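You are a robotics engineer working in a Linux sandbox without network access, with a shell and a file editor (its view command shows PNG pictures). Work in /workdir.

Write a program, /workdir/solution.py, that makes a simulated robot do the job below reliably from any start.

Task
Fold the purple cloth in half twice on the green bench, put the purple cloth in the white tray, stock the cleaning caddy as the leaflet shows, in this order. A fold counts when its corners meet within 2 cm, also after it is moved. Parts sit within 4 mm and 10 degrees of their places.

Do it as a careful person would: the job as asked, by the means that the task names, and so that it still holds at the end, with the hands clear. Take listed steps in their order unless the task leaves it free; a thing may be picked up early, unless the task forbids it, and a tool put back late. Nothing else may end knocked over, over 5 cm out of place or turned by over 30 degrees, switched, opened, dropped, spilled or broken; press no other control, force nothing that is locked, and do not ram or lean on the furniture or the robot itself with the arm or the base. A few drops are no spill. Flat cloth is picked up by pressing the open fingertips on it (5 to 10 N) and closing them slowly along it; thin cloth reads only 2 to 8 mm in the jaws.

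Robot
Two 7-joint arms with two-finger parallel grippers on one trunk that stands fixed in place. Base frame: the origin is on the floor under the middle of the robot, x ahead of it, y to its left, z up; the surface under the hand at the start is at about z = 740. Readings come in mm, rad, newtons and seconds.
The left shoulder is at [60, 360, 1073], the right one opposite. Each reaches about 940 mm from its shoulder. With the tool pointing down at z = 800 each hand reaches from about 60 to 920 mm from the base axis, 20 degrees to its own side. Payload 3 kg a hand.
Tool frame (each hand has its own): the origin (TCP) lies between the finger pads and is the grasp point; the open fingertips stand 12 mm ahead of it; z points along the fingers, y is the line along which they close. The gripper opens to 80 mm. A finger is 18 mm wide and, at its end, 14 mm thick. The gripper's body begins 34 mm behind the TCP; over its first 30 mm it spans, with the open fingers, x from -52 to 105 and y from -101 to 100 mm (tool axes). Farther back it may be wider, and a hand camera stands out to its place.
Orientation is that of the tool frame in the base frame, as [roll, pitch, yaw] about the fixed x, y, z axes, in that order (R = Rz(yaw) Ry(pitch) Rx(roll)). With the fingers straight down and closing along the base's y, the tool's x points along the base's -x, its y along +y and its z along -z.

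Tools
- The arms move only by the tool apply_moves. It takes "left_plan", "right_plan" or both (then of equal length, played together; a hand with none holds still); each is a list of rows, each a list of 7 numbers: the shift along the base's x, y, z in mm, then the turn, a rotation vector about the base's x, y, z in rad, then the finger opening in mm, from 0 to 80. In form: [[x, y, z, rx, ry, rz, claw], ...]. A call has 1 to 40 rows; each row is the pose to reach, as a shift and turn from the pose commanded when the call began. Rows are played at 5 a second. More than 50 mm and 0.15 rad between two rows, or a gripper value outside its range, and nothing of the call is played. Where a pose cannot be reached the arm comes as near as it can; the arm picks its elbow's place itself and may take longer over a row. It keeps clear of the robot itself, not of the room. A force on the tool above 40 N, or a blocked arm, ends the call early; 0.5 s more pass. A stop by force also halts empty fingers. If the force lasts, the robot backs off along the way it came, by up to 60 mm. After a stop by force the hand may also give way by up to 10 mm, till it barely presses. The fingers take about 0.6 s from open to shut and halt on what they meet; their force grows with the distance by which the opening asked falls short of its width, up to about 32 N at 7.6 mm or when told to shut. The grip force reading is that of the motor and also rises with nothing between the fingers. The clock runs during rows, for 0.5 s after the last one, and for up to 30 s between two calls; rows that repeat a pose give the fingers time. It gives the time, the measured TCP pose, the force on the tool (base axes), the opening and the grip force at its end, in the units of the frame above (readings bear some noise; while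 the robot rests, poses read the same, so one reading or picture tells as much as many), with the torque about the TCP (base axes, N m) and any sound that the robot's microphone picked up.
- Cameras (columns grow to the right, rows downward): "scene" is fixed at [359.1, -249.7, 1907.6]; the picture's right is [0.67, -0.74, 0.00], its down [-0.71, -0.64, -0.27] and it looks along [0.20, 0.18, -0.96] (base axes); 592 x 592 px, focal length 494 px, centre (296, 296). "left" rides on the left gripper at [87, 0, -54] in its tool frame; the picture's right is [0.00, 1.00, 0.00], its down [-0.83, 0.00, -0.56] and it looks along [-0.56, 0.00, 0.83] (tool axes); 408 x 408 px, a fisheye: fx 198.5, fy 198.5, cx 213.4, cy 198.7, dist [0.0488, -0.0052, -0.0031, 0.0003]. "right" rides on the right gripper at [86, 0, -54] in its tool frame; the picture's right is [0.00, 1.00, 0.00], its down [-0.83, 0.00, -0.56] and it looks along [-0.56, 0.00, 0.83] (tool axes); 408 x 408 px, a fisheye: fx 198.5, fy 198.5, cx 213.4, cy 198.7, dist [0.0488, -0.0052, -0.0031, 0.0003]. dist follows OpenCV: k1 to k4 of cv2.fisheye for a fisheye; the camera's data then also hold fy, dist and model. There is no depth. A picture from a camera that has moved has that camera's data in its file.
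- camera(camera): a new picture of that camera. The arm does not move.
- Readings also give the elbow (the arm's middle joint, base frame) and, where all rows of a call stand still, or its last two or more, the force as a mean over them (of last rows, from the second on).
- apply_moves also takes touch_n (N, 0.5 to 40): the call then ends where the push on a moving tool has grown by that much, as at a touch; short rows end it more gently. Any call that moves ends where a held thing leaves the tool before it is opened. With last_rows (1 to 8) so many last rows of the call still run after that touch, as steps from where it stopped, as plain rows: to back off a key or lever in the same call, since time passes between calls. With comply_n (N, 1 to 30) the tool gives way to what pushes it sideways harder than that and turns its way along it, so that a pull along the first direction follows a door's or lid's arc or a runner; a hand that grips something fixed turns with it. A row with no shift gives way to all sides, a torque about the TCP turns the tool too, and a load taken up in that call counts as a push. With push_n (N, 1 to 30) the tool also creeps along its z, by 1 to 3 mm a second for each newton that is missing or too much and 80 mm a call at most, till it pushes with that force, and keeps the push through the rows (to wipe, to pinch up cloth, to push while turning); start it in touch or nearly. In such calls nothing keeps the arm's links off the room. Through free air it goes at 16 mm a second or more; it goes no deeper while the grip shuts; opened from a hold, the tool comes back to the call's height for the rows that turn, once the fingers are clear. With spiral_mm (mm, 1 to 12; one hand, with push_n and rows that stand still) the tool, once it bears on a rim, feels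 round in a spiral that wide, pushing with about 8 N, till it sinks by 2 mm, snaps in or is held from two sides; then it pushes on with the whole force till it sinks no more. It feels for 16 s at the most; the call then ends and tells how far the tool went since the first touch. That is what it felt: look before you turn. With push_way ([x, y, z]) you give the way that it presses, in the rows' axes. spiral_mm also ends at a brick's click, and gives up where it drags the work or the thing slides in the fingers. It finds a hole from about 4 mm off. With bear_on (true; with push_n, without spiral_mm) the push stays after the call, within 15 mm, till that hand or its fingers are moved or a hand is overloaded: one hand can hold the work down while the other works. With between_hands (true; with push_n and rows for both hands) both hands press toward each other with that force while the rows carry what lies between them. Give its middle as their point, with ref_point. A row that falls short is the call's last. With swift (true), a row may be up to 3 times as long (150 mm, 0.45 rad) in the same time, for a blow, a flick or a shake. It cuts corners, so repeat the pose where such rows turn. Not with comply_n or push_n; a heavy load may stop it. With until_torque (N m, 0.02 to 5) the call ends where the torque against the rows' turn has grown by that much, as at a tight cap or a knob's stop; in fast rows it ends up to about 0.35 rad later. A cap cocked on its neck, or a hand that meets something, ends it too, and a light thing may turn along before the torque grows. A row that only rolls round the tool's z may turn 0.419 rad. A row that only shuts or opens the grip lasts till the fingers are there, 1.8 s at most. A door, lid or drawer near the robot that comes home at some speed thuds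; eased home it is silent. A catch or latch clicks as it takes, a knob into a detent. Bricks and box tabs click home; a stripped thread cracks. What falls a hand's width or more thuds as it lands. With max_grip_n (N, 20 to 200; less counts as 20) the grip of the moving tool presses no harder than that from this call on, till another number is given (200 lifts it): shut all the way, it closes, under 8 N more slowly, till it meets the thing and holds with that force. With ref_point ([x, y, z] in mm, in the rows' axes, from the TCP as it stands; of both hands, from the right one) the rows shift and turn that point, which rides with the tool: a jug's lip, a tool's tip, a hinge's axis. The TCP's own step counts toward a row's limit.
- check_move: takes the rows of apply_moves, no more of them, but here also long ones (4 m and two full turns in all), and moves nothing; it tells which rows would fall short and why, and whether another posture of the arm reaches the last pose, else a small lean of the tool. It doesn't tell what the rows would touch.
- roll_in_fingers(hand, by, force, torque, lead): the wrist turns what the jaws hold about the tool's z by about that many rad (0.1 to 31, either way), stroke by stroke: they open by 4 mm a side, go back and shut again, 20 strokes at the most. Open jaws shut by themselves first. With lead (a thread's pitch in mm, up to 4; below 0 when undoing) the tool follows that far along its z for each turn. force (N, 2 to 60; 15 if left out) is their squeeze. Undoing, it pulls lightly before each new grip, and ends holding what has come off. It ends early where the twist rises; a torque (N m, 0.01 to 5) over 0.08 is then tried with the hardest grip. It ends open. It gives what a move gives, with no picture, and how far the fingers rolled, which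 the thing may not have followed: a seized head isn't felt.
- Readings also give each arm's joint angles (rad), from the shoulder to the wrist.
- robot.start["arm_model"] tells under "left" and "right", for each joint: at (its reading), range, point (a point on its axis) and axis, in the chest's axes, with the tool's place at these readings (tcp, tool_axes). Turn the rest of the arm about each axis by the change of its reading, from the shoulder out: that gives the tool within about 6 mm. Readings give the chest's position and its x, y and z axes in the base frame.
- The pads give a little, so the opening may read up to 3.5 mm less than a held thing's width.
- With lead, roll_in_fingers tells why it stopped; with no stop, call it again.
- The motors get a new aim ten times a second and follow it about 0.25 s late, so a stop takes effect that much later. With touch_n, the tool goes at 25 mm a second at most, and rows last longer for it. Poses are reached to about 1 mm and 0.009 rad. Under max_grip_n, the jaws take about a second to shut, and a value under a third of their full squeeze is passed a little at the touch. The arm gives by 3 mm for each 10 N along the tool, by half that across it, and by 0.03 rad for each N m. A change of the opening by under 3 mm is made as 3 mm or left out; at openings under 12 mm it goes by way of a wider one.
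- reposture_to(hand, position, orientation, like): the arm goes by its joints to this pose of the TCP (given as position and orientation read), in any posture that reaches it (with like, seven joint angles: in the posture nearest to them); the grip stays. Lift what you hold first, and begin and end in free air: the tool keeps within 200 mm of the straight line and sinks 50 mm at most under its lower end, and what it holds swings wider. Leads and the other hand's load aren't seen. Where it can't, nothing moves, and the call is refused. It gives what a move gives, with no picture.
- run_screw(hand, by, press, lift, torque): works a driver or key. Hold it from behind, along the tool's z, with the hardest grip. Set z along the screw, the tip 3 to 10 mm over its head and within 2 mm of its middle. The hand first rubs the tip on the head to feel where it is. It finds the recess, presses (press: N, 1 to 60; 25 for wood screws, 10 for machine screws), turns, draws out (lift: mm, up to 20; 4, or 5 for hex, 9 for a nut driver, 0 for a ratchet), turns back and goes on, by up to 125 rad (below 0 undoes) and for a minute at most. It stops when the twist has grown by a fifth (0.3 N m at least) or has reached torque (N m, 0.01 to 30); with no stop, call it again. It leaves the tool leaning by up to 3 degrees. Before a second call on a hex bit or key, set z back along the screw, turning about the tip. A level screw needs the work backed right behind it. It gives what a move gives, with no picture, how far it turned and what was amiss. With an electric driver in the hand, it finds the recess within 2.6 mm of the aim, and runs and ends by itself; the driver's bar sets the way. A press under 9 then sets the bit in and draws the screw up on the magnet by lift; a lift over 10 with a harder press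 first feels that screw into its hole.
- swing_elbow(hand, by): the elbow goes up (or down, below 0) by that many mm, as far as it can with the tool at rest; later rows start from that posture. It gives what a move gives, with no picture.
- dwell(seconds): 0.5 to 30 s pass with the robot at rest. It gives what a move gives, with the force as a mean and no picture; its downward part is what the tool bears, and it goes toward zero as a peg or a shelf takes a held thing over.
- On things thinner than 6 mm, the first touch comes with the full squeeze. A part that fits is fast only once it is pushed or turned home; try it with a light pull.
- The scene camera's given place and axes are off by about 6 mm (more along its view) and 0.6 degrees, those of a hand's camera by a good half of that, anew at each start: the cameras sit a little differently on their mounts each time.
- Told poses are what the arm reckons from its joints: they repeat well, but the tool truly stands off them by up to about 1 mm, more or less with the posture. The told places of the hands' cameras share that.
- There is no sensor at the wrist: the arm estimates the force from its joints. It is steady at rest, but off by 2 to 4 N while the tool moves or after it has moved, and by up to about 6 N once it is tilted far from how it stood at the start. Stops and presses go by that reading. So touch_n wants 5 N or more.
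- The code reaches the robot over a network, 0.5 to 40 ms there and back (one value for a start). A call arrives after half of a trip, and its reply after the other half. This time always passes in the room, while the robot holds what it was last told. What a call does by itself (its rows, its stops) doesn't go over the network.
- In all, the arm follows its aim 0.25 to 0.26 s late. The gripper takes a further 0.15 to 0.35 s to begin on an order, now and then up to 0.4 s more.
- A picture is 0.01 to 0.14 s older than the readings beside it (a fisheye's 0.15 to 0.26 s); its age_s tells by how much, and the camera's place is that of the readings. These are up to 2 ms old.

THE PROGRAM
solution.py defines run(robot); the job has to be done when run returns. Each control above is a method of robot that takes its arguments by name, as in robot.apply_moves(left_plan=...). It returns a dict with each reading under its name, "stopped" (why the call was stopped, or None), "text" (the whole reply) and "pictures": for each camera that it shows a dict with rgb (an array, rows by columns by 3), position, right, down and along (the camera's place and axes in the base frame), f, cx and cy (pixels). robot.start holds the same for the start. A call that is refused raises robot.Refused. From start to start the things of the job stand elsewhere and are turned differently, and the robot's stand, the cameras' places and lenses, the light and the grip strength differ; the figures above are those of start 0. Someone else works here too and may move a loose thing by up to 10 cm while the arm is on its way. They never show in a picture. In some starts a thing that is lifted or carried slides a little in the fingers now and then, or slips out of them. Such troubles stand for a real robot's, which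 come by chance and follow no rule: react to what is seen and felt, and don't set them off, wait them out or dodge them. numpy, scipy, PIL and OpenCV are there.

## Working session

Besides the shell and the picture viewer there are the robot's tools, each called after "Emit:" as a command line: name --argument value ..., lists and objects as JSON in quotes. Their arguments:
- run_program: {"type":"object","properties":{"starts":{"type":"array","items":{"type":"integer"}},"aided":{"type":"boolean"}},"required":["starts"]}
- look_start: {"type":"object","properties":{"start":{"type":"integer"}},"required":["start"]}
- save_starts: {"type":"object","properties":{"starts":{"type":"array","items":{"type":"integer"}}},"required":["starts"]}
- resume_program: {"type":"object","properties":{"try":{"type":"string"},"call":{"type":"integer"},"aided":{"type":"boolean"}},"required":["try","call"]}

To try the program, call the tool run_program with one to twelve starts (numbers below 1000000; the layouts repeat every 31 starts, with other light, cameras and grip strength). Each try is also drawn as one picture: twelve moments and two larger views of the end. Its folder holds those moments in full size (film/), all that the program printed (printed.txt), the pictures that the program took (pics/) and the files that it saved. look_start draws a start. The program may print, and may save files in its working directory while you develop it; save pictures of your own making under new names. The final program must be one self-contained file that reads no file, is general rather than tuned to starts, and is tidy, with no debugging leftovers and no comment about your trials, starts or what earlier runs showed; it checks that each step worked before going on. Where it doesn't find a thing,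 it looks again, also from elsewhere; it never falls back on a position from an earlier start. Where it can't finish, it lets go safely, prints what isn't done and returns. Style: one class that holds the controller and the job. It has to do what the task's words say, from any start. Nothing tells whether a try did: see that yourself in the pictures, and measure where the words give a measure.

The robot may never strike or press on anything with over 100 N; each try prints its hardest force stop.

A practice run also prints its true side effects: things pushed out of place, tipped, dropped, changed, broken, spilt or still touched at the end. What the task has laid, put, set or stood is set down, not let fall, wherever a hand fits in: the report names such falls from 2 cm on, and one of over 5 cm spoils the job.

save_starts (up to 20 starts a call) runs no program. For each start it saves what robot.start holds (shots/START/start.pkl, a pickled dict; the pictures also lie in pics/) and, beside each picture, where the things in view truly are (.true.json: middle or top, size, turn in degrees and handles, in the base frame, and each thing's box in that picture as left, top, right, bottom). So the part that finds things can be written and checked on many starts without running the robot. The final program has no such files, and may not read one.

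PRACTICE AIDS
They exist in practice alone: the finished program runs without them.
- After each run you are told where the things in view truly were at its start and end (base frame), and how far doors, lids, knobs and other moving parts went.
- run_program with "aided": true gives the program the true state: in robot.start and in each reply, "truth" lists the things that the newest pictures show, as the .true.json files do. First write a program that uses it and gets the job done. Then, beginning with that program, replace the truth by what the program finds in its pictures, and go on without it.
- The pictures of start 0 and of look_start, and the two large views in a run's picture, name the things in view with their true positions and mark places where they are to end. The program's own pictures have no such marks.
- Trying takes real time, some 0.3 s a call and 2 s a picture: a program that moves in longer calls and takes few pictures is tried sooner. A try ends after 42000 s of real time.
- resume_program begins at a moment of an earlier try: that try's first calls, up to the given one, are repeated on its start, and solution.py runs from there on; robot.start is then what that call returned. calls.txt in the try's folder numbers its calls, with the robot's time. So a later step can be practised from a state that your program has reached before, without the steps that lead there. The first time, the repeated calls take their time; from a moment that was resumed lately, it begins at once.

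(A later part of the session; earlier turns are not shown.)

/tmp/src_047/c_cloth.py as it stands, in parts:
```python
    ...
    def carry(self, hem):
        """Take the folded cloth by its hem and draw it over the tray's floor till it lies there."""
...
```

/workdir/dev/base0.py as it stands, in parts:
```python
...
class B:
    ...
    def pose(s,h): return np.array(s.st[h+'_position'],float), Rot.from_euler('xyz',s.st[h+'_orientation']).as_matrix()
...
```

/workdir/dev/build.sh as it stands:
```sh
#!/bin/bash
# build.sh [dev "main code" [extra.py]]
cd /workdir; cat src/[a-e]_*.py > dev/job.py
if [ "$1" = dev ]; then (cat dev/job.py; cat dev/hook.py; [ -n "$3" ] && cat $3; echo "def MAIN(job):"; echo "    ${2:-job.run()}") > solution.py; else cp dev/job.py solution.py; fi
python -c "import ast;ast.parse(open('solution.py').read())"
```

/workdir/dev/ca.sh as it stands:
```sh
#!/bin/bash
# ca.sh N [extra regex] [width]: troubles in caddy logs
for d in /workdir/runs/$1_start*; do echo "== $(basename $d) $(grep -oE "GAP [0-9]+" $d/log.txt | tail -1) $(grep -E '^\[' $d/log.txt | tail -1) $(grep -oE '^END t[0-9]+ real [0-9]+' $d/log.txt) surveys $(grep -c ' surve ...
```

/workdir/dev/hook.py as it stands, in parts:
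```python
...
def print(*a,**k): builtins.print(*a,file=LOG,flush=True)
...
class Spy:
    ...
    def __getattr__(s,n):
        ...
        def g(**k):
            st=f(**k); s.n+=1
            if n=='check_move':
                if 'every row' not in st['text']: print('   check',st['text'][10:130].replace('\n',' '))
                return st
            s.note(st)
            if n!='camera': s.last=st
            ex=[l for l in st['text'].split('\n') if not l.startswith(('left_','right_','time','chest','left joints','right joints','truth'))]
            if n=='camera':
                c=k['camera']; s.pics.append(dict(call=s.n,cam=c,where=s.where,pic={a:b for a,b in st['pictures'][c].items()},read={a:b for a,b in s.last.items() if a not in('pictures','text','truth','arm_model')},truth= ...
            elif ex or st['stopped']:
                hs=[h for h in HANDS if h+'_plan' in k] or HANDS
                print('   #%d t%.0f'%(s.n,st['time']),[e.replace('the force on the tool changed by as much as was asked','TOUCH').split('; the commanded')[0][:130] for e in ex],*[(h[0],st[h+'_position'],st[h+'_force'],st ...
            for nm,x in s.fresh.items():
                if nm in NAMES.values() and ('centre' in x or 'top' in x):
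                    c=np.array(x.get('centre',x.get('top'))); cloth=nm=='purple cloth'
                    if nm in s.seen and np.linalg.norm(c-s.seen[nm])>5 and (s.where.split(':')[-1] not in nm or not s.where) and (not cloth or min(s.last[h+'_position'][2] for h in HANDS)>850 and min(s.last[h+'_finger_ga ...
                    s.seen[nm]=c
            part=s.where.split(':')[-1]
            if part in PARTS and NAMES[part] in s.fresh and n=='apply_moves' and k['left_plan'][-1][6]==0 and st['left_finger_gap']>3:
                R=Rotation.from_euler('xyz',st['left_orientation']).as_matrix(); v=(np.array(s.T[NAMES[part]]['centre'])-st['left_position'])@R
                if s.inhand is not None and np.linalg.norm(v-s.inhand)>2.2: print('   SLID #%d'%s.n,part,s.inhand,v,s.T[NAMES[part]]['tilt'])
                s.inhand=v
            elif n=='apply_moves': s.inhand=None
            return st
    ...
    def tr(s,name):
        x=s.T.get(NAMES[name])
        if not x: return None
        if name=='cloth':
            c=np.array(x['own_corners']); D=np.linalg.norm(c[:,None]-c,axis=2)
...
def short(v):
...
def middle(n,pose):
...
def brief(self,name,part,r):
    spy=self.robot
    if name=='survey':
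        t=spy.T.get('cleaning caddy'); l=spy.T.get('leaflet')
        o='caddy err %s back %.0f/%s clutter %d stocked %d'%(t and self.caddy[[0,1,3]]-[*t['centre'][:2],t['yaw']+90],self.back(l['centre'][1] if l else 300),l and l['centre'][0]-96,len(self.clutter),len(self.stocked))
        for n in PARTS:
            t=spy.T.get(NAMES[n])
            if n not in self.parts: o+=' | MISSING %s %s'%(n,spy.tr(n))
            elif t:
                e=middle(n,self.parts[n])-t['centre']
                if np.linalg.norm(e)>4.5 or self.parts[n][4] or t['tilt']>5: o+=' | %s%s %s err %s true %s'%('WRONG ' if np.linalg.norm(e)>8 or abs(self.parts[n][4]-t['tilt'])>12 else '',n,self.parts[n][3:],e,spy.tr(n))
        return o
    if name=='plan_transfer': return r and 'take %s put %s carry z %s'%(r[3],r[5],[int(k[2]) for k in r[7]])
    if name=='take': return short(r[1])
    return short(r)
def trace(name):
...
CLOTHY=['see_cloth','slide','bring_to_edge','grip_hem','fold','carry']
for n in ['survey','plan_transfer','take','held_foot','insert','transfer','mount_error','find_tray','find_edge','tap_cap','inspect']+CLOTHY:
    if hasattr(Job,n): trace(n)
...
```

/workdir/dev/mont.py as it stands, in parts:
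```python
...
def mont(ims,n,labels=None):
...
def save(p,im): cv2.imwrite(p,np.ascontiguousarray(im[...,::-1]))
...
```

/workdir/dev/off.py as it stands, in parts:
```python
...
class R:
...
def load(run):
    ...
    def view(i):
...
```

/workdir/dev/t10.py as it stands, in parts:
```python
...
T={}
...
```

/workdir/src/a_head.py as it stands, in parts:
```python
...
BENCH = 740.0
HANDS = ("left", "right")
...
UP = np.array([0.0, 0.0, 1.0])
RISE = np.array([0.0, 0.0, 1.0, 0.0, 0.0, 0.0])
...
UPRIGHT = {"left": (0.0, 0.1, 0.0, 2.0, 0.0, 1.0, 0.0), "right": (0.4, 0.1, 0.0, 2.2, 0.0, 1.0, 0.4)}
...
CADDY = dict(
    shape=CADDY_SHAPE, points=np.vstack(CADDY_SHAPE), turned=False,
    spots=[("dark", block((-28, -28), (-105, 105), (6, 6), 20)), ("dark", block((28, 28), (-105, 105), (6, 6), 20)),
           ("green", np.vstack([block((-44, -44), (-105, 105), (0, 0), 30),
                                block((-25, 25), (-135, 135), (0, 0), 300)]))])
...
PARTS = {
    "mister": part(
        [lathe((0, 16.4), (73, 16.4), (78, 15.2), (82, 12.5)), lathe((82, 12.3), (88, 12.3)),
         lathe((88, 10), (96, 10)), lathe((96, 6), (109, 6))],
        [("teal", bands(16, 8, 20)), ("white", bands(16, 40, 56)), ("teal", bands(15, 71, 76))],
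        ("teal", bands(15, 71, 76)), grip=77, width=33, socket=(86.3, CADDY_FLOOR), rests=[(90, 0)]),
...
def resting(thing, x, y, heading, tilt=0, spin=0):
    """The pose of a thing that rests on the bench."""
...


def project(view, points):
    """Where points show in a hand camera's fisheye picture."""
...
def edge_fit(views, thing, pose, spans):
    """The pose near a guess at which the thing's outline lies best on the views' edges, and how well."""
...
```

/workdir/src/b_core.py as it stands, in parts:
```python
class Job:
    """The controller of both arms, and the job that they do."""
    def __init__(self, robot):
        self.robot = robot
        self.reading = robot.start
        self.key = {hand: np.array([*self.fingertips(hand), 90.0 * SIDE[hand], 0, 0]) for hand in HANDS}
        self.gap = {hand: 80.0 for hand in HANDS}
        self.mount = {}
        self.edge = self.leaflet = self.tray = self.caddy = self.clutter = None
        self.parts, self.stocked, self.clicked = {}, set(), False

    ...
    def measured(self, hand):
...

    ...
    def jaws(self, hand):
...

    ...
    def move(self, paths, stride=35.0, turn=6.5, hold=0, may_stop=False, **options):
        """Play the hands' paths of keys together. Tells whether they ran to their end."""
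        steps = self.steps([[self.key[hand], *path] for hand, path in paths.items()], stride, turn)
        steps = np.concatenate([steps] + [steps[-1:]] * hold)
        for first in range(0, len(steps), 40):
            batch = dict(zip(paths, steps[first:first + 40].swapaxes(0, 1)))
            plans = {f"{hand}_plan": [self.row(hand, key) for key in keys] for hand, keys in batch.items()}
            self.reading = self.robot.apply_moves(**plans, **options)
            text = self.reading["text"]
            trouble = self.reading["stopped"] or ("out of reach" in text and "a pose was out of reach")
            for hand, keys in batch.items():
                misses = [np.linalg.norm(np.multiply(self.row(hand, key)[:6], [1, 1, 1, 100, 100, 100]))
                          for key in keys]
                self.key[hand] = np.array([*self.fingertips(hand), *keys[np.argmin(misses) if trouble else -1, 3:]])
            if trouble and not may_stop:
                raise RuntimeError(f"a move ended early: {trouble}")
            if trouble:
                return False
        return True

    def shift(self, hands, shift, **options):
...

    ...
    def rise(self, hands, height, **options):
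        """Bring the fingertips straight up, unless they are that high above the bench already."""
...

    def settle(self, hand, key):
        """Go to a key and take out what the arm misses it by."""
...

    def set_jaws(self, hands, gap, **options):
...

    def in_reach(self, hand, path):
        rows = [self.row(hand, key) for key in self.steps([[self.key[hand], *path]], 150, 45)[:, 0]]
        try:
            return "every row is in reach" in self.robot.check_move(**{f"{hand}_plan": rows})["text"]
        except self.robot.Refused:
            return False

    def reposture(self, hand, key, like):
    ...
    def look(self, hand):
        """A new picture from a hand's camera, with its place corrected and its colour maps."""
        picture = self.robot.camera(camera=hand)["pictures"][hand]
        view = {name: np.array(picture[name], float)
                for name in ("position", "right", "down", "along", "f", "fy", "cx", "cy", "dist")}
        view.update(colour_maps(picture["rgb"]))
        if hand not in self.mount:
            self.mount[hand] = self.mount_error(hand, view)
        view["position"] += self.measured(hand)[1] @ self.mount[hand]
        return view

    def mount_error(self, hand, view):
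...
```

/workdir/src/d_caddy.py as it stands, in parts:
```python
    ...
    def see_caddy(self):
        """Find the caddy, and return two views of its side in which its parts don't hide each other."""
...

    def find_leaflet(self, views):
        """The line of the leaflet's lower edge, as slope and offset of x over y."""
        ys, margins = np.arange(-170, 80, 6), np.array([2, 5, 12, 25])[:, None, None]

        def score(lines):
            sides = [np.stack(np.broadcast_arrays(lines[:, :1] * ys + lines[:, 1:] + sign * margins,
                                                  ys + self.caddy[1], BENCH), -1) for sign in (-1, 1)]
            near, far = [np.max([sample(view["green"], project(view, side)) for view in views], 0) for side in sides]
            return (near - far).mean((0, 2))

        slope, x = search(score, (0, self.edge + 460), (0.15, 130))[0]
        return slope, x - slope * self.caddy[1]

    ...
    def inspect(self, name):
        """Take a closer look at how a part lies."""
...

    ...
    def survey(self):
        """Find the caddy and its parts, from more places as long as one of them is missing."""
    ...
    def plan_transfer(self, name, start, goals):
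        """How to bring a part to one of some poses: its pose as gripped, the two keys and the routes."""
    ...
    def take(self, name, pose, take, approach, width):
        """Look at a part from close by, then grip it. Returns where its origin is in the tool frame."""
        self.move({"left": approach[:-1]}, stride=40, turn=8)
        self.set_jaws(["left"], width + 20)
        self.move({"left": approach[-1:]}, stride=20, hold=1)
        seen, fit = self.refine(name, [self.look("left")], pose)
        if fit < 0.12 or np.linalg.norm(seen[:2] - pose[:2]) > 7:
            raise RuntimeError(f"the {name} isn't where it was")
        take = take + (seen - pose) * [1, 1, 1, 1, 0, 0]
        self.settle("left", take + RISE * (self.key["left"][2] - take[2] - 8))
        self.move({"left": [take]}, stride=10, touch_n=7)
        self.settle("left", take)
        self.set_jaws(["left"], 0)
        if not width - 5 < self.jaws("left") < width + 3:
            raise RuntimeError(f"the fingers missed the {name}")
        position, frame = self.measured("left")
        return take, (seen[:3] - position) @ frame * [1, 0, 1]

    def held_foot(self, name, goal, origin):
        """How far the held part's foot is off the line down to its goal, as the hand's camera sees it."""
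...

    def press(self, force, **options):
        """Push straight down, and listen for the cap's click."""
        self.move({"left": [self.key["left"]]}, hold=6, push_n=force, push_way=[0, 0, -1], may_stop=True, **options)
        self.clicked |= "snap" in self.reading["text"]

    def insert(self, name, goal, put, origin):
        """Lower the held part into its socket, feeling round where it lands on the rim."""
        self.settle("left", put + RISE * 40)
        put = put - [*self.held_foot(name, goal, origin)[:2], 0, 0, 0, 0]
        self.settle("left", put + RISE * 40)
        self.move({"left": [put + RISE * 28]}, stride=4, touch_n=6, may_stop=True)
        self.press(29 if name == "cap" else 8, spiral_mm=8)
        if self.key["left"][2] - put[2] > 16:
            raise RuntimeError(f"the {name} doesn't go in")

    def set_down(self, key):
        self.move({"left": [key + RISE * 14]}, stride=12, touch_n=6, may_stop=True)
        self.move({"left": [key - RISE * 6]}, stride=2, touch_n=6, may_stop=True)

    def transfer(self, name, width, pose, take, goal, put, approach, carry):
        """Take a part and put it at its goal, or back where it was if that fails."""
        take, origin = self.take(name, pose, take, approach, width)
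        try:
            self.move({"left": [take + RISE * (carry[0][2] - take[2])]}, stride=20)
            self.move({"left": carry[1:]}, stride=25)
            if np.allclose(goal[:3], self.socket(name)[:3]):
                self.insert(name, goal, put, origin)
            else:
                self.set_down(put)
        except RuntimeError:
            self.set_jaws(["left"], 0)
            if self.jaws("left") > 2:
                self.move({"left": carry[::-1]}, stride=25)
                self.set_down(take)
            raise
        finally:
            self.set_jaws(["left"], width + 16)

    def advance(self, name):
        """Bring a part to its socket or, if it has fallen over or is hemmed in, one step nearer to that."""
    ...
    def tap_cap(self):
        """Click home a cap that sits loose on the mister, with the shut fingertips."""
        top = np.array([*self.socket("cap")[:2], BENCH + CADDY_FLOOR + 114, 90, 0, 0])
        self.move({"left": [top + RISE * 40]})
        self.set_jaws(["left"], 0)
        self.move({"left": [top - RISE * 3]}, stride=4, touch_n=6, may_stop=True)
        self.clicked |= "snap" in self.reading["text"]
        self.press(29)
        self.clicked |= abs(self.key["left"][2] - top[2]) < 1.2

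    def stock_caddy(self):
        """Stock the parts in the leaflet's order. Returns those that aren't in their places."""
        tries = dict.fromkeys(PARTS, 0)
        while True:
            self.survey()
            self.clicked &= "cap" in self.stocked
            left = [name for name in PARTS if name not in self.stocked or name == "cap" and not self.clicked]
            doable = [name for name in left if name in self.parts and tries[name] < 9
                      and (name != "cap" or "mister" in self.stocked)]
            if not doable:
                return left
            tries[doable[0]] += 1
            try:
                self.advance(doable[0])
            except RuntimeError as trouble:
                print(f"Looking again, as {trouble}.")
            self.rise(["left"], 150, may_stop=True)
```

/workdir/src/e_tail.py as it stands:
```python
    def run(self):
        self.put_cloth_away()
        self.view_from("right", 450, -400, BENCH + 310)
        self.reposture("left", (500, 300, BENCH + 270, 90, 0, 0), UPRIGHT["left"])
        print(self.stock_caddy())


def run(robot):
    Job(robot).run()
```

```bash
cd /workdir && grep -l "left the tool" runs/*/*.txt | tr '\n' ' '; echo; grep -h -B2 "left the tool" runs/0[0-3][0-7]*/{log,printed}.txt 2>/dev/null | sed -E 's/ +/ /g' | cut -c1-200 | head -40
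```

```text
runs/011_start0/printed.txt runs/018_start0/printed.txt runs/019_start0/printed.txt runs/035_start0/printed.txt runs/036_start2/printed.txt runs/036_start3/printed.txt runs/036_start5/printed.txt runs/038_start2/log.txt runs/038_start3/log.txt runs/049_start5/log.txt 
 t15.7 right pos [561.8, -266.7, 753.5] err [ 0.1 -0.5 0.1] F [0.9, 0.0, 6.2] gap 8.2 31.5 
CORNERS [[491, 55, 741], [551, -291, 741], [882, -229, 741], [819, 118, 741]] top 751.0 open 0.98
 t16.9 left pos [521.1, 42.7, 815.5] err [ -67.7 -12.8 -289.5] F [-0.2, -0.5, -1.9] gap 8.2 22.9 stopped in row 4 (right hand): the held thing left the tool; the commanded pose is now the measured one
 t16.9 right pos [582.0, -262.1, 816.5] err [ -68. -13.1 -288.5] F [-0.2, -0.3, 0.3] gap 0.0 0.0 stopped in row 4 (right hand): the held thing left the tool; the commanded pose is now the measured one
 ['stopped in row 4 (right hand): the held thing left the tool; the commanded pose is now the measured one']
--
#108 t153 find_part squeegee [[726. 231.4 740. 37.5] 1.0] | true ([726.0, 232.0], 740.0, -53.0, 0) jaws 69.4 80.0
#112 t159 take squeegee [546.4 196.6 780. 179.7 0. 0. ] | true ([725.0, 232.0], 740.0, -53.0, 0) jaws 51.5 80.0
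 #113 t160 ['stopped in row 5 (left hand): the held thing left the tool; the commanded pose is now the measured one'] L [726.4, 231.2, 902.5] [0.0, -2.1, -0.7] 34.7 R [450.0, -299.5, 1062.0] [0.3, -1.
--
 File "solution.py", line 277, in move
 raise RuntimeError(f"a move ended early: {trouble}")
RuntimeError: a move ended early: stopped in row 5 (left hand): the held thing left the tool; the commanded pose is now the measured one
--
#3 t3 mount_error [-4.9 -0.5 4.5] | true jaws 80.0 80.0
#5 t3 plan_grip mister [[761. 252. 805. 127.5 0. 0. ] [547. 374.3 813. 90. 0. 0. ]] | true ([761.0, 252.0], 740.0, -40.0, 0) jaws 80.0 80.0
 #12 t17 ['heard: thud', 'stopped in row 10 (left hand): the held thing left the tool; the commanded pose is now the measured one'] L [547.0, 374.2, 951.6] [0.7, 0.3, 0.5] 0.0 R [450.1, -399.6, 1062.1
>> mister: grip [ 0 0 22] t0 g33.0 |30.2 [ 0 1 23] t0 g33.0 | [ 0 1 23] t0 g33.0 | EXC a move ended early: stopped in row 10 (left hand): the held thing left the tool; at [547.0, 374.2, 951.6] ([623.0
--
>> cap: grip [0 0 4] t1 g25.4 |20.9 [ 0 -1 5] t1 g25.0 | [-1 0 4] t1 g25.0 | [-1 0 4] t1 g25.0 | [0 0 4] t1 g25.0 |hover [-1 0 4] t1 g25.0 | left 1.6 pushed 0.3 True ([548.0, 423.0], 836.0, 130.0, 0)
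#33 t51 plan_grip blower [[738. 485. 825. 142.5 0. 0. ] [547. 371.2 833. 142.5 0. 0. ]] | true ([738.0, 485.0], 740.0, 119.0, 0) jaws 40.2 80.0
 #36 t59 ['stopped in row 2 (left hand): the held thing left the tool; the commanded pose is now the measured one'] L [736.5, 484.6, 834.0] [-1.1, 1.7, 2.9] 17.9 R [449.8, -399.6, 1061.7] [0.3, -2.1, 
>> blower: EXC a move ended early: stopped in row 2 (left hand): the held thing left the tool; at [736.5, 484.6, 834.0] ([737.0, 485.0], 740.0, 113.0, 0)
--
>> brush: grip [ 0 0 19] t0 g14.4 |20.7 [ 0 0 19] t0 g14.4 | [ 0 0 19] t0 g14.4 | [ 0 0 19] t0 g14.4 | [ 0 0 19] t0 g14.4 |hover [ 0 -1 19] t0 g14.4 | left 0.0 ([547.0, 325.0], 748.0, -84.0, 0)
#52 t84 plan_grip swab tube [[721.3 354.5 794.3 172.5 0. -12. ] [547.3 288.2 802.3 172.5 0. -12. ]] | true ([721.0, 352.0], 740.0, 5.0, 0) jaws 29.2 80.0
 #59 t97 ['heard: thud', 'stopped in row 6 (left hand): the held thing left the tool; the commanded pose is now the measured one'] L [594.3, 303.6, 940.7] [-1.7, 1.7, 1.4] 0.0 R [449.8, -399.7, 1061.7
>> swab tube: grip [ 5 0 24] t0 g24.2 |21.3 [ 6 0 24] t0 g24.2 | [ 5 0 24] t0 g24.2 | EXC a move ended early: stopped in row 6 (left hand): the held thing left the tool; at [594.3, 303.6, 940.7] ([632
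--
#3 t6 mount_error [-4.3 -3.8 2.2] | true jaws 80.0 80.0
#5 t6 plan_grip mister [[812. 376. 805. 90. 0. 0.] [547. 424.3 813. 90. 0. 0. ]] | true ([812.0, 376.0], 740.0, 116.0, 0) jaws 80.0 80.0
 #10 t16 ['heard: thud', 'stopped in row 6 (left hand): the held thing left the tool; the commanded pose is now the measured one'] L [811.6, 376.6, 952.9] [-1.0, 0.4, 0.6] 0.0 R [450.4, -399.8, 1062.0
>> mister: grip [-1 0 22] t0 g32.2 |38.1 EXC a move ended early: stopped in row 6 (left hand): the held thing left the tool; at [811.6, 376.6, 952.9] ([879.0, 389.0], 738.0, 96.0, 90)
```

```bash
cd /workdir && python - <<'E'
def sub(s,a,b,new):
    i=s.index(a); k=s.index(b,i) if b else len(s)
    return s[:i]+new+s[k:]
s=open('src/b_core.py').read()
s=s.replace('''        self.mount = {}
''','''        self.mount, self.aim = {}, dict.fromkeys(HANDS, np.eye(3))
''')
s=s.replace('''            text = self.reading["text"]
''','''            text = self.reading["text"]
            self.clicked |= "snap" in text
''')
s=s.replace('''        view["position"] += self.measured(hand)[1] @ self.mount[hand]
        return view
''','''        tcp, frame = self.measured(hand)
        turn = frame @ self.aim[hand] @ frame.T
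        view.update({name: turn @ view[name] for name in ("right", "down", "along")})
        return dict(view, position=tcp + turn @ (view["position"] + frame @ self.mount[hand] - tcp))
''')
open('src/b_core.py','w').write(s)

s=open('src/d_caddy.py').read()
s=s.replace('''    def find_leaflet(''','''    def true_aim(self):
        """Turn the left camera's told axes about the TCP till it sees the caddy at one place from both sides."""
        self.see_caddy()
        places = []
        for heading in (-90, 90):
            self.move({"left": [(*self.caddy[:2], BENCH + 175, heading, 0, 0)]}, turn=8, hold=1)
            places.append(edge_fit([self.look("left")], CADDY, self.caddy, (9, 9, 0, 2, 0, 0))[0][:3])
        tcp, frame = self.measured("left")
        ray = places[1] - tcp
        self.aim["left"] = Rotation.from_rotvec(np.cross(ray, places[0] - places[1]) @ frame / (2 * ray @ ray)).as_matrix()

    def find_leaflet(''')
s=s.replace("np.linalg.norm(seen[:2] - pose[:2]) > 7","np.linalg.norm(seen[:2] - pose[:2]) > 11")
s=sub(s,'    def press(','    def set_down','''    def press(self, force, **options):
        self.move({"left": [self.key["left"]]}, hold=6, push_n=force, push_way=[0, 0, -1], may_stop=True, **options)

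    def insert(self, name, goal, put, origin):
        """Lower the held part into its socket, feeling round if it lands on the rim, and push it home."""
        force, slack = (29, 5) if name == "cap" else (8, 16)
        self.settle("left", put + RISE * 40)
        put = put - [*self.held_foot(name, goal, origin)[:2], 0, 0, 0, 0]
        self.settle("left", put + RISE * 40)
        self.move({"left": [put - RISE * 2]}, stride=2.5, touch_n=6, may_stop=True)
        if self.key["left"][2] > put[2] + slack and self.jaws("left") > 2:
            self.press(8, spiral_mm=8)
        if self.key["left"][2] > put[2] + slack:
            raise RuntimeError(f"the {name} doesn't go in")
        if self.jaws("left") > 2:
            self.press(force)

''')
s=s.replace('''                self.move({"left": carry[::-1]}, stride=25)
''','''                reached = np.argmin(np.linalg.norm(np.subtract(carry, self.key["left"])[:, :2], axis=1))
                self.move({"left": carry[reached::-1]}, stride=25)
''')
s=s.replace('''        self.clicked |= "snap" in self.reading["text"]
        self.press(29)''','''        self.press(29)''')
s=sub(s,'    def stock_caddy',None,'''    def stock_caddy(self):
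        """Stock the parts in the leaflet's order, each step by how the parts are seen to lie."""
        self.reposture("right", (560, self.tray[1] + 60, BENCH + 380, -90, 0, 0), UPRIGHT["right"])
        self.reposture("left", (500, 300, BENCH + 270, 90, 0, 0), UPRIGHT["left"])
        self.true_aim()
        tries = dict.fromkeys(PARTS, 0)
        while True:
            self.survey()
            self.clicked &= "cap" in self.stocked
            name = next((name for name in PARTS if name not in self.stocked or name == "cap" and not self.clicked), None)
            if name is None:
                return
            tries[name] += 1 if name in self.parts else 7
            if tries[name] > 14:
                raise RuntimeError(f"the {name} can't be {'put in its place' if name in self.parts else 'found'}")
            try:
                if name in self.parts:
                    self.advance(name)
            except RuntimeError as trouble:
                print(f"Looking again, as {trouble}.")
            self.rise(["left"], 150, may_stop=True)

''')
open('src/d_caddy.py','w').write(s)

s=open('src/c_cloth.py').read()
s=s.replace('''                print(f"Looking again, as {trouble}.")
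''','''                print(f"Looking again, as {trouble}.")
                self.let_go()
        raise RuntimeError("the cloth doesn't come to lie in the tray")

''')
open('src/c_cloth.py','w').write(s)

s=open('src/b_core.py').read()
s=s.replace('''    def in_reach(''','''    def let_go(self):
        """Lower what the hands still hold till it rests, open them and lift them clear."""
        holding = [hand for hand in HANDS if self.gap[hand] == 0 and self.jaws(hand) > 0.8]
        if holding:
            drop = min(self.key[hand][2] for hand in holding) - BENCH - 20
            self.shift(holding, -UP * max(drop, 0), stride=10, touch_n=6, may_stop=True)
            self.set_jaws(holding, max(map(self.jaws, holding)) + 25)
        self.rise(HANDS, 150, may_stop=True)

    def in_reach(''')
open('src/b_core.py','w').write(s)

open('src/e_tail.py','w').write('''    def run(self):
        steps = {"folding the cloth and putting it in the tray": self.put_cloth_away,
                 "stocking the caddy": self.stock_caddy}
        for number, step in enumerate(steps.values()):
            try:
                step()
            except (RuntimeError, self.robot.Refused) as trouble:
                self.let_go()
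                print(f"Not done: {' and '.join(list(steps)[number:])}, as {trouble}.")
                return
        print("The folded cloth lies in the tray and the caddy is stocked.")


def run(robot):
    Job(robot).run()
''')
s=open('dev/hook.py').read()
s=s.replace("""    if name=='take': return short(r[1])""","""    if name=='take': return short(r[1])
    if name=='true_aim': return np.degrees(Rotation.from_matrix(self.aim['left']).as_rotvec()).round(2).tolist()""")
s=s.replace("'held_foot','insert',","'held_foot','true_aim','insert',")
s=s.replace("""ex=[l for l in st['text'].split('\\n') if not l.startswith(('left_',""","""ex=[l for l in st['text'].split('\\n') if not l.startswith(('left joints','left_',""")
open('dev/hook.py','w').write(s)
E
sed -i "s/grep -E '^\\\\\[' \$d\/log.txt | tail -1/grep -E '^(Not done|The folded)' \$d\/log.txt | cut -c1-110 | sed 's\/The folded.*\/DONE\/'/; s/|40 N/|leant|40 N/" dev/ca.sh; cat dev/ca.sh | tail -1 | cut -c1-330; bash dev/build.sh dev
```

```text
for d in /workdir/runs/$1_start*; do echo "== $(basename $d) $(grep -oE "GAP [0-9]+" $d/log.txt | tail -1) $(grep -E '^(Not done|The folded)' $d/log.txt | cut -c1-110 | sed 's/The folded.*/DONE/') $(grep -oE '^END t[0-9]+ real [0-9]+' $d/log.txt) surveys $(grep -c ' survey ' $d/log.txt)"; grep -E "Looking|Error|left the tool|WRO
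```

```bash
cd /workdir && sed -n '138,141p' runs/049_start11/calls.txt && cat > dev/x5.py <<'E'
def X5(job):
    job.edge=448.; job.set_jaws(['left'],80); job.true_aim(); job.survey()
    cap=PARTS['cap']
    def go(goals):
        plan=job.plan_transfer('cap',job.parts['cap'],goals); job.transfer(*plan); job.rise(['left'],150); job.set_jaws(['left'],80); job.parts['cap']=plan[4]; print('goal',plan[4])
    def pics():
        job.robot.where='pics'; x,y=job.parts['cap'][:2]
        for h in (90,0,-90,180):
            job.move({'left':[(x,y,BENCH+60,h,0,0)]},turn=8,hold=1); job.look('left')
        job.move({'left':[(x,y,BENCH+150,90,0,0)]},turn=8); job.robot.where=''
    go([resting(cap,600,job.caddy[1]-280,0,0,0)]); job.inspect('cap'); pics()
    go([resting(cap,x,job.caddy[1]-280,h,90,0) for x in (540,600) for h in (0,180)]); job.inspect('cap'); pics()
    keep=job.parts['cap']; job.survey(); job.parts['cap']=keep
    go([resting(cap,x,job.caddy[1]-280,0,180,0) for x in (540,600)]); job.inspect('cap'); pics(); job.survey()
E
bash dev/build.sh dev "X5(job)" dev/x5.py
```

```text
138 270.1 s apply_moves
139 270.1 s camera
140 271.6 s apply_moves
141 271.6 s camera
```

Emit:
resume_program --try "049_start11" --call 140 --aided true

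```text
start 11: the program ran to its end; ended at 359 s after 53 calls; force stops 0; side effects: none; picture: runs/050_start11/film.png
truly, at the start (base frame, mm): purple cloth middle [682.0, -113.0, 741.0], its own corners [[472.0, 28.0, 741.0], [539.0, -321.0, 741.0], [889.0, -250.0, 741.0], [824.0, 90.0, 741.0]], 100% lying open; green bench top [797.0, 283.0, 740.0], turned -90.0 degrees; tray top [710.0, -454.0, 744.0], turned -90.0 degrees; teal mister middle [857.0, 351.0, 794.0], turned -15.0 degrees; red dust blower middle [684.0, 366.0, 799.0], turned -172.0 degrees; yellow lens brush middle [776.0, 346.0, 792.0], turned -84.0 degrees; blue swab tube middle [723.0, 139.0, 781.0], turned 155.0 degrees; orange squeegee middle [777.0, 239.0, 771.0], turned -95.0 degrees; white mister cap middle [804.0, 181.0, 753.0], turned 14.0 degrees; brass thumb nut middle [547.0, 658.0, 753.0], turned -90.0 degrees; brass thumb nut middle [547.0, 578.0, 753.0], turned -90.0 degrees; brass thumb nut middle [599.0, 618.0, 753.0], turned -90.0 degrees; white tray middle [710.0, -454.0, 755.0], turned -90.0 degrees; brass thumb nut middle [599.0, 538.0, 753.0], turned -90.0 degrees; clamp rest middle [652.0, 598.0, 746.0], turned -90.0 degrees; red frame middle [637.0, 833.0, 756.0], turned 180.0 degrees
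truly, at the end (base frame, mm): purple cloth middle [694.0, -451.0, 748.0], its own corners [[606.0, -374.0, 749.0], [607.0, -371.0, 745.0], [601.0, -374.0, 746.0], [606.0, -371.0, 747.0]], 26% lying open; green bench top [797.0, 283.0, 740.0], turned -90.0 degrees; tray top [710.0, -454.0, 744.0], turned -90.0 degrees; teal mister middle [547.0, 372.0, 802.0], turned -21.0 degrees; red dust blower middle [684.0, 366.0, 799.0], turned -172.0 degrees; yellow lens brush middle [776.0, 346.0, 792.0], turned -84.0 degrees; blue swab tube middle [723.0, 139.0, 781.0], turned 155.0 degrees; orange squeegee middle [777.0, 239.0, 771.0], turned -95.0 degrees; white mister cap middle [601.0, 5.0, 753.0], turned 14.0 degrees; cleaning caddy middle [547.0, 287.0, 757.0], turned -90.0 degrees; white tray middle [710.0, -454.0, 755.0], turned -90.0 degrees
```

```bash
cd /workdir && grep -vE "check|mount|TOUCH|^END" runs/050_start11/log.txt | sed -E 's/ +/ /g' | cut -c1-220; python - <<'E'
import pickle
P=pickle.load(open('/workdir/runs/050_start11/pics.pkl','rb')); print(' '.join(f"{i}:{p['where'][:4]}" for i,p in enumerate(P)))
E
```

```text
#9 t288 true_aim [-0.03, -0.72, -0.0]
#20 t297 survey caddy err [-1.5 -0.5 0.5] back 907/908.0 clutter 2214 stocked 1
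#21 t297 plan_transfer cap take [801.3 183.1 745. -15. 0. 0. ] put [600. 6.5 745. -15. 0. 0. ] carry z [840, 840, 840, 840, 840] | true ([804, 181, 753], 14.0, 0)
#31 t318 take cap [0.6 0. 0.7] | true ([803, 182, 753], 14.0, 0) jaws 24.8 79.4
#36 t330 transfer cap None | true ([601, 5, 753], 14.0, 0)
goal [600. 6.5 757. 255. 0. 0. ]
#44 t340 inspect cap None | true ([601, 5, 753], 14.0, 0)
#53 t359 plan_transfer cap None | true ([601, 5, 753], 14.0, 0)
Traceback (most recent call last):
 File "solution.py", line 1148, in run
 try: MAIN(job)
 ~~~~^^^^^
 File "solution.py", line 1167, in MAIN
 X5(job)
 ~~^^^^^
 File "solution.py", line 1163, in X5
 go([resting(cap,x,job.caddy[1]-280,h,90,0) for x in (540,600) for h in (0,180)]); job.inspect('cap'); pics()
 ~~^^^^^^^^^^^^^^^^^^^^^^^^^^^^^^^^^^^^^^^^^^^^^^^^^^^^^^^^^^^^^^^^^^^^^^^^^^^^^^
 File "solution.py", line 1156, in go
 plan=job.plan_transfer('cap',job.parts['cap'],goals); job.transfer(*plan); job.rise(['left'],150); job.set_jaws(['left'],80); job.parts['cap']=plan[4]; print('goal',plan[4])
 ~~~~~~~~~~~~^^^^^^^
TypeError: <run_path>.trace.<locals>.g() argument after * must be an iterable, not NoneType

0:true 1:true 2:true 3:true 4:surv 5:surv 6:surv 7:surv 8:surv 9:take 10:insp 11:insp 12:insp 13:pics 14:pics 15:pics 16:pics
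```

```bash
cd /workdir && python - <<'E'
s=open('dev/x5.py').read()
i=s.index("    go([resting(cap,600")
s=s[:i]+'''    def true(tilt):
        job.look('left'); c=job.robot.T['white mister cap']['centre']; h=job.parts['cap'][3]
        p=resting(cap,c[0],c[1],h,tilt); p[:2]+=np.array(c[:2])-middle('cap',p)[:2]; job.parts['cap']=p; print('true',job.robot.tr('cap'),p)
    go([resting(cap,600,job.caddy[1]-280,0,0,0)])
    go([resting(cap,x,job.caddy[1]-280,h,67,0) for x in (540,600) for h in range(0,360,30)]); true(90); job.inspect('cap'); pics()
    keep=job.parts['cap']; job.survey(); job.parts['cap']=keep
    go([resting(cap,x,job.caddy[1]-280,h,157,0) for x in (540,600) for h in range(0,360,30)]); true(180); job.inspect('cap'); pics(); job.survey()
'''
open('dev/x5.py','w').write(s)
E
bash dev/build.sh dev "X5(job)" dev/x5.py
```

```text
(no output)
```

Emit:
resume_program --try "049_start11" --call 140 --aided true

```text
start 11: the program ran to its end; ended at 320 s after 33 calls; force stops 0; side effects: none; picture: runs/051_start11/film.png
truly, at the start (base frame, mm): purple cloth middle [682.0, -113.0, 741.0], its own corners [[472.0, 28.0, 741.0], [539.0, -321.0, 741.0], [889.0, -250.0, 741.0], [824.0, 90.0, 741.0]], 100% lying open; green bench top [797.0, 283.0, 740.0], turned -90.0 degrees; tray top [710.0, -454.0, 744.0], turned -90.0 degrees; teal mister middle [857.0, 351.0, 794.0], turned -15.0 degrees; red dust blower middle [684.0, 366.0, 799.0], turned -172.0 degrees; yellow lens brush middle [776.0, 346.0, 792.0], turned -84.0 degrees; blue swab tube middle [723.0, 139.0, 781.0], turned 155.0 degrees; orange squeegee middle [777.0, 239.0, 771.0], turned -95.0 degrees; white mister cap middle [804.0, 181.0, 753.0], turned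 14.0 degrees; brass thumb nut middle [547.0, 658.0, 753.0], turned -90.0 degrees; brass thumb nut middle [547.0, 578.0, 753.0], turned -90.0 degrees; brass thumb nut middle [599.0, 618.0, 753.0], turned -90.0 degrees; white tray middle [710.0, -454.0, 755.0], turned -90.0 degrees; brass thumb nut middle [599.0, 538.0, 753.0], turned -90.0 degrees; clamp rest middle [652.0, 598.0, 746.0], turned -90.0 degrees; red frame middle [637.0, 833.0, 756.0], turned 180.0 degrees
truly, at the end (base frame, mm): purple cloth middle [694.0, -451.0, 748.0], its own corners [[606.0, -374.0, 749.0], [607.0, -371.0, 745.0], [601.0, -374.0, 746.0], [606.0, -371.0, 747.0]], 26% lying open; green bench top [797.0, 283.0, 740.0], turned -90.0 degrees; tray top [710.0, -454.0, 744.0], turned -90.0 degrees; teal mister middle [547.0, 372.0, 802.0], turned -21.0 degrees; red dust blower middle [684.0, 366.0, 799.0], turned -172.0 degrees; yellow lens brush middle [776.0, 346.0, 792.0], turned -84.0 degrees; blue swab tube middle [723.0, 139.0, 781.0], turned 155.0 degrees; orange squeegee middle [776.0, 241.0, 771.0], turned -88.0 degrees; white mister cap middle [821.0, 214.0, 753.0], turned 7.0 degrees; leaflet middle [1004.0, 226.0, 873.0], turned -91.0 degrees; cleaning caddy middle [547.0, 287.0, 757.0], turned -90.0 degrees; white tray middle [710.0, -454.0, 755.0], turned -90.0 degrees; brass thumb nut middle [599.0, 538.0, 753.0], turned -90.0 degrees; clear press plate middle [707.0, 598.0, 770.0], turned -90.0 degrees
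```

```bash
cd /workdir && grep -vE "check|mount|TOUCH|^END|^ +[~^]|File" runs/051_start11/log.txt | tail -n +6 | sed -E 's/ +/ /g' | cut -c1-200; python - <<'E'
import pickle
P=pickle.load(open('/workdir/runs/051_start11/pics.pkl','rb')); print(' '.join(f"{i}:{p['where'][:4]}" for i,p in enumerate(P)))
E
```

```text
Traceback (most recent call last):
RuntimeError: a move ended early: stopped in row 5 (left hand): the held thing left the tool; the commanded pose is now the measured one

0:true 1:true 2:true 3:true 4:surv 5:surv 6:surv 7:surv 8:surv 9:take
```

Emit:
resume_program --try "050_start11" --call 42 --aided true

```text
start 11: the program ran to its end; ended at 170 s after 55 calls; force stops 0; side effects: none; picture: runs/052_start11/film.png
truly, at the start (base frame, mm): purple cloth middle [682.0, -113.0, 741.0], its own corners [[472.0, 28.0, 741.0], [539.0, -321.0, 741.0], [889.0, -250.0, 741.0], [824.0, 90.0, 741.0]], 100% lying open; green bench top [797.0, 283.0, 740.0], turned -90.0 degrees; tray top [710.0, -454.0, 744.0], turned -90.0 degrees; teal mister middle [857.0, 351.0, 794.0], turned -15.0 degrees; red dust blower middle [684.0, 366.0, 799.0], turned -172.0 degrees; yellow lens brush middle [776.0, 346.0, 792.0], turned -84.0 degrees; blue swab tube middle [723.0, 139.0, 781.0], turned 155.0 degrees; orange squeegee middle [777.0, 239.0, 771.0], turned -95.0 degrees; white mister cap middle [804.0, 181.0, 753.0], turned 14.0 degrees; brass thumb nut middle [547.0, 658.0, 753.0], turned -90.0 degrees; brass thumb nut middle [547.0, 578.0, 753.0], turned -90.0 degrees; brass thumb nut middle [599.0, 618.0, 753.0], turned -90.0 degrees; white tray middle [710.0, -454.0, 755.0], turned -90.0 degrees; brass thumb nut middle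 [599.0, 538.0, 753.0], turned -90.0 degrees; clamp rest middle [652.0, 598.0, 746.0], turned -90.0 degrees; red frame middle [637.0, 833.0, 756.0], turned 180.0 degrees
truly, at the end (base frame, mm): purple cloth middle [611.0, -110.0, 742.0], its own corners [[431.0, -31.0, 741.0], [786.0, -23.0, 744.0], [786.0, -22.0, 741.0], [435.0, -27.0, 739.0]], 51% lying open; green bench top [797.0, 283.0, 740.0], turned -90.0 degrees; tray top [710.0, -454.0, 744.0], turned -90.0 degrees; teal mister middle [857.0, 351.0, 794.0], turned -15.0 degrees; red dust blower middle [684.0, 366.0, 799.0], turned -172.0 degrees; yellow lens brush middle [776.0, 346.0, 792.0], turned -84.0 degrees; blue swab tube middle [723.0, 139.0, 781.0], turned 155.0 degrees; orange squeegee middle [777.0, 239.0, 771.0], turned -95.0 degrees; white mister cap middle [550.0, 29.0, 753.0], turned -167.0 degrees; cleaning caddy middle [547.0, 288.0, 757.0], turned -90.0 degrees; white tray middle [710.0, -454.0, 755.0], turned -90.0 degrees
```

```bash
cd /workdir && head -3 runs/050_start11/calls.txt; tail -2 runs/050_start11/calls.txt; grep -vE "check|mount|TOUCH|^END|^ +[~^]|File" runs/052_start11/log.txt | sed -E 's/ +/ /g' | cut -c1-200; python - <<'E'
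import pickle
P=pickle.load(open('/workdir/runs/052_start11/pics.pkl','rb')); print(' '.join(f"{i}:{p['where'][:4]}" for i,p in enumerate(P)))
E
```

```text
1 1.2 s apply_moves
2 3.5 s apply_moves
3 4.6 s apply_moves
192 356.2 s camera
193 359.2 s apply_moves
#9 t95 true_aim [-0.12, -0.82, -0.0]
#20 t104 survey caddy err [-1. 0.3 0.3] back 907/908.0 clutter 4827 stocked 0
#21 t104 plan_transfer cap take [801.5 182.6 745. -15. 0. 0. ] put [600. 8.3 745. 0. 0. 0. ] carry z [840, 840, 840, 840, 840] | true ([804, 181, 753], 14.0, 0)
#28 t121 take cap [ 0.2 -0. 0.4] | true ([804, 181, 753], 14.0, 0) jaws 24.8 79.9
#33 t134 transfer cap None | true ([600, 7, 753], 29.0, 0)
goal [600. 8.3 757. 270. 0. 0. ]
#36 t138 plan_transfer cap take [600. 3.8 745.9 0. 0. -22. ] put [540. -0.2 750.1 180. 0. 45. ] carry z [770, 770, 780, 790, 790] | true ([600, 7, 753], 29.0, 0)
#46 t149 take cap [ 0.2 0. -0.1] | true ([598, 7, 753], 29.0, 0) jaws 24.8 79.9
#51 t162 transfer cap None | true ([549, 29, 753], -167.0, 90)
goal [540. 8.3 758.6 90. 67. 0. ]
true ([550, 29, 753], -167.0, 90) [550. 33. 753. 90. 90. 0.]
 #55 t170 ['left hand out of reach, approached as far as the arm can: row 15 (row 15: the arm would meet the other arm; short by 4.0 mm and 0.'] ('l', [589.4, -43.1, 912.3], [13.3, 7.9, 19.2], 79.9)
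Traceback (most recent call last):
RuntimeError: a move ended early: a pose was out of reach

0:true 1:true 2:true 3:true 4:surv 5:surv 6:surv 7:surv 8:surv 9:take 10:take 11:
```

```bash
cd /workdir && sed -n '179,184p' runs/050_start11/calls.txt
```

```text
179 336.4 s apply_moves
180 336.5 s camera
181 338.6 s apply_moves
182 338.6 s camera
183 339.9 s apply_moves
184 339.9 s camera
```

Emit:
resume_program --try "050_start11" --call 181 --aided true

```text
start 11: the program ran to its end; ended at 512 s after 124 calls; force stops 0; side effects: none; picture: runs/053_start11/film.png
truly, at the start (base frame, mm): purple cloth middle [682.0, -113.0, 741.0], its own corners [[472.0, 28.0, 741.0], [539.0, -321.0, 741.0], [889.0, -250.0, 741.0], [824.0, 90.0, 741.0]], 100% lying open; green bench top [797.0, 283.0, 740.0], turned -90.0 degrees; tray top [710.0, -454.0, 744.0], turned -90.0 degrees; teal mister middle [857.0, 351.0, 794.0], turned -15.0 degrees; red dust blower middle [684.0, 366.0, 799.0], turned -172.0 degrees; yellow lens brush middle [776.0, 346.0, 792.0], turned -84.0 degrees; blue swab tube middle [723.0, 139.0, 781.0], turned 155.0 degrees; orange squeegee middle [777.0, 239.0, 771.0], turned -95.0 degrees; white mister cap middle [804.0, 181.0, 753.0], turned 14.0 degrees; brass thumb nut middle [547.0, 658.0, 753.0], turned -90.0 degrees; brass thumb nut middle [547.0, 578.0, 753.0], turned -90.0 degrees; brass thumb nut middle [599.0, 618.0, 753.0], turned -90.0 degrees; white tray middle [710.0, -454.0, 755.0], turned -90.0 degrees; brass thumb nut middle [599.0, 538.0, 753.0], turned -90.0 degrees; clamp rest middle [652.0, 598.0, 746.0], turned -90.0 degrees; red frame middle [637.0, 833.0, 756.0], turned 180.0 degrees
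truly, at the end (base frame, mm): purple cloth middle [694.0, -451.0, 748.0], its own corners [[606.0, -374.0, 749.0], [607.0, -371.0, 745.0], [601.0, -374.0, 746.0], [606.0, -371.0, 747.0]], 26% lying open; green bench top [797.0, 283.0, 740.0], turned -90.0 degrees; tray top [710.0, -454.0, 744.0], turned -90.0 degrees; teal mister middle [547.0, 372.0, 802.0], turned -21.0 degrees; red dust blower middle [684.0, 366.0, 799.0], turned -172.0 degrees; yellow lens brush middle [776.0, 346.0, 792.0], turned -84.0 degrees; blue swab tube middle [723.0, 139.0, 781.0], turned 155.0 degrees; orange squeegee middle [777.0, 239.0, 771.0], turned -95.0 degrees; white mister cap middle [543.0, 7.0, 753.0], turned 16.0 degrees; cleaning caddy middle [547.0, 287.0, 757.0], turned -90.0 degrees; leaflet middle [1004.0, 226.0, 873.0], turned -91.0 degrees; white tray middle [710.0, -454.0, 755.0], turned -90.0 degrees
```

```bash
cd /workdir && grep -vE "check|mount|TOUCH|^END|^ +[~^]|File" runs/053_start11/log.txt | sed -E 's/ +/ /g' | cut -c1-200 | tail -n +6; python - <<'E'
import pickle
P=pickle.load(open('/workdir/runs/053_start11/pics.pkl','rb')); print(' '.join(f"{i}:{p['where'][:4]}" for i,p in enumerate(P)))
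E
```

```text
goal [600. 6.5 757. 0. 0. 0. ]
#38 t393 plan_transfer cap take [593.1 6.5 747.2 90. 0. 35. ] put [546.4 6.5 748.4 90. 0. -32. ] carry z [772, 772, 780, 788, 788] | true ([603, 6, 753], 14.0, 0)
#46 t403 take cap [-0.4 0. -0.4] | true ([603, 6, 753], 14.0, 0) jaws 25.7 79.4
#51 t413 transfer cap None | true ([543, 7, 753], 90.0, 90)
goal [540. 6.5 758.6 360. -67. 0. ]
true ([543, 7, 753], 90.0, 90) [547. 7. 753. 360. 90. 0.]
#60 t420 inspect cap None | true ([543, 7, 753], 90.0, 90)
#80 t449 survey caddy err [-1. 0.3 0.6] back 907/908.0 clutter 2226 stocked 1 | WRONG cap [0. 0. 0.] err [0. 8.3 0. ] true ([543, 7, 753], 90.0, 90)
#81 t449 plan_transfer cap take [551. 7.9 745.4 90.5 0. -22. ] put [531.5 7.3 748.4 90. 0. 45. ] carry z [770, 770, 779, 788, 788] | true ([543, 7, 753], 90.0, 90)
#90 t466 take cap [ 1.1 -0. 3.3] | true ([542, 6, 753], 87.0, 89) jaws 24.3 79.4
#95 t476 transfer cap None | true ([543, 7, 753], 16.0, 0)
goal [540. 7.3 753.4 0. 157. 0. ]
true ([543, 7, 753], 16.0, 0) [543. 7. 749. 0. 180. 0.]
#104 t484 inspect cap None | true ([543, 7, 753], 16.0, 0)
#124 t512 survey caddy err [-1.1 -0.1 0.7] back 907/908.0 clutter 2214 stocked 1
0:true 1:true 2:true 3:true 4:surv 5:surv 6:surv 7:surv 8:surv 9:take 10:take 11: 12:insp 13:insp 14:insp 15:pics 16:pics 17:pics 18:pics 19:surv 20:surv 21:surv 22:surv 23:surv 24:take 25: 26:insp 27:insp 28:insp 29:pics 30:pics 31:pics 32:pics 33:surv 34:surv 35:surv 36:surv 37:surv
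```

```bash
cd /workdir/dev && cat > t18.py <<'E'
from off import *
from mont import *
ims=[];names=[]
for a in sys.argv[1:]:
    run,sel=a.split(':'); j,P,view=load(run)
    for i in eval('['+sel+']'):
        v=view(i); c=np.array(P[i]['truth']['white mister cap']['centre']); u=project(v,c)
        im=cv2.getRectSubPix(np.clip(v['image']*1.0,0,255).astype(np.uint8),(70,70),tuple(map(float,u)))
        ims.append(cv2.resize(im[::-1,::-1],(175,175),interpolation=cv2.INTER_CUBIC)); names.append(str(i))
save('/workdir/view/a.png',mont(ims,7,names))
E
bash build.sh; python t18.py 053_start11:12,13,14,15,16,17,18,26,27,28,29,30,31,32
```

```text
(no output)
```

View /workdir/view/a.png

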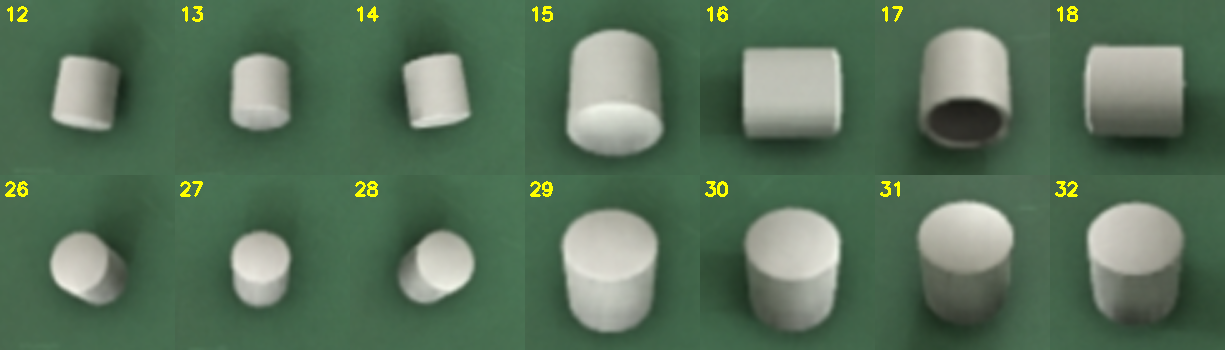

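```bash
cd /workdir && python - <<'E'
s=open('dev/x5.py').read()
i=s.index("    go([resting(cap,600")
s=s[:i]+'''    job.parts['cap']=np.array([0,0,0,180.,90,0]); true(90)
    go([resting(cap,x,job.caddy[1]-280,h,157,0) for x in (540,600) for h in range(0,360,30)]); true(180); job.inspect('cap'); pics(); job.survey()
'''
s=s.replace("job.true_aim(); job.survey()","job.aim['left']=Rotation.from_rotvec([0,-0.0125,0]).as_matrix(); job.survey()")
open('dev/x6.py','w').write(s)
E
bash dev/build.sh dev "X5(job)" dev/x6.py; sed -n '259,261p' runs/053_start11/calls.txt
```

```text
259 447.8 s camera
260 449.3 s apply_moves
261 449.3 s camera
```

Emit:
resume_program --try "053_start11" --call 260 --aided true

```text
start 11: the program ran to its end; ended at 524 s after 58 calls; force stops 0; side effects: none; picture: runs/054_start11/film.png
truly, at the start (base frame, mm): purple cloth middle [682.0, -113.0, 741.0], its own corners [[472.0, 28.0, 741.0], [539.0, -321.0, 741.0], [889.0, -250.0, 741.0], [824.0, 90.0, 741.0]], 100% lying open; green bench top [797.0, 283.0, 740.0], turned -90.0 degrees; tray top [710.0, -454.0, 744.0], turned -90.0 degrees; teal mister middle [857.0, 351.0, 794.0], turned -15.0 degrees; red dust blower middle [684.0, 366.0, 799.0], turned -172.0 degrees; yellow lens brush middle [776.0, 346.0, 792.0], turned -84.0 degrees; blue swab tube middle [723.0, 139.0, 781.0], turned 155.0 degrees; orange squeegee middle [777.0, 239.0, 771.0], turned -95.0 degrees; white mister cap middle [804.0, 181.0, 753.0], turned 14.0 degrees; brass thumb nut middle [547.0, 658.0, 753.0], turned -90.0 degrees; brass thumb nut middle [547.0, 578.0, 753.0], turned -90.0 degrees; brass thumb nut middle [599.0, 618.0, 753.0], turned -90.0 degrees; white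 tray middle [710.0, -454.0, 755.0], turned -90.0 degrees; brass thumb nut middle [599.0, 538.0, 753.0], turned -90.0 degrees; clamp rest middle [652.0, 598.0, 746.0], turned -90.0 degrees; red frame middle [637.0, 833.0, 756.0], turned 180.0 degrees
truly, at the end (base frame, mm):
```

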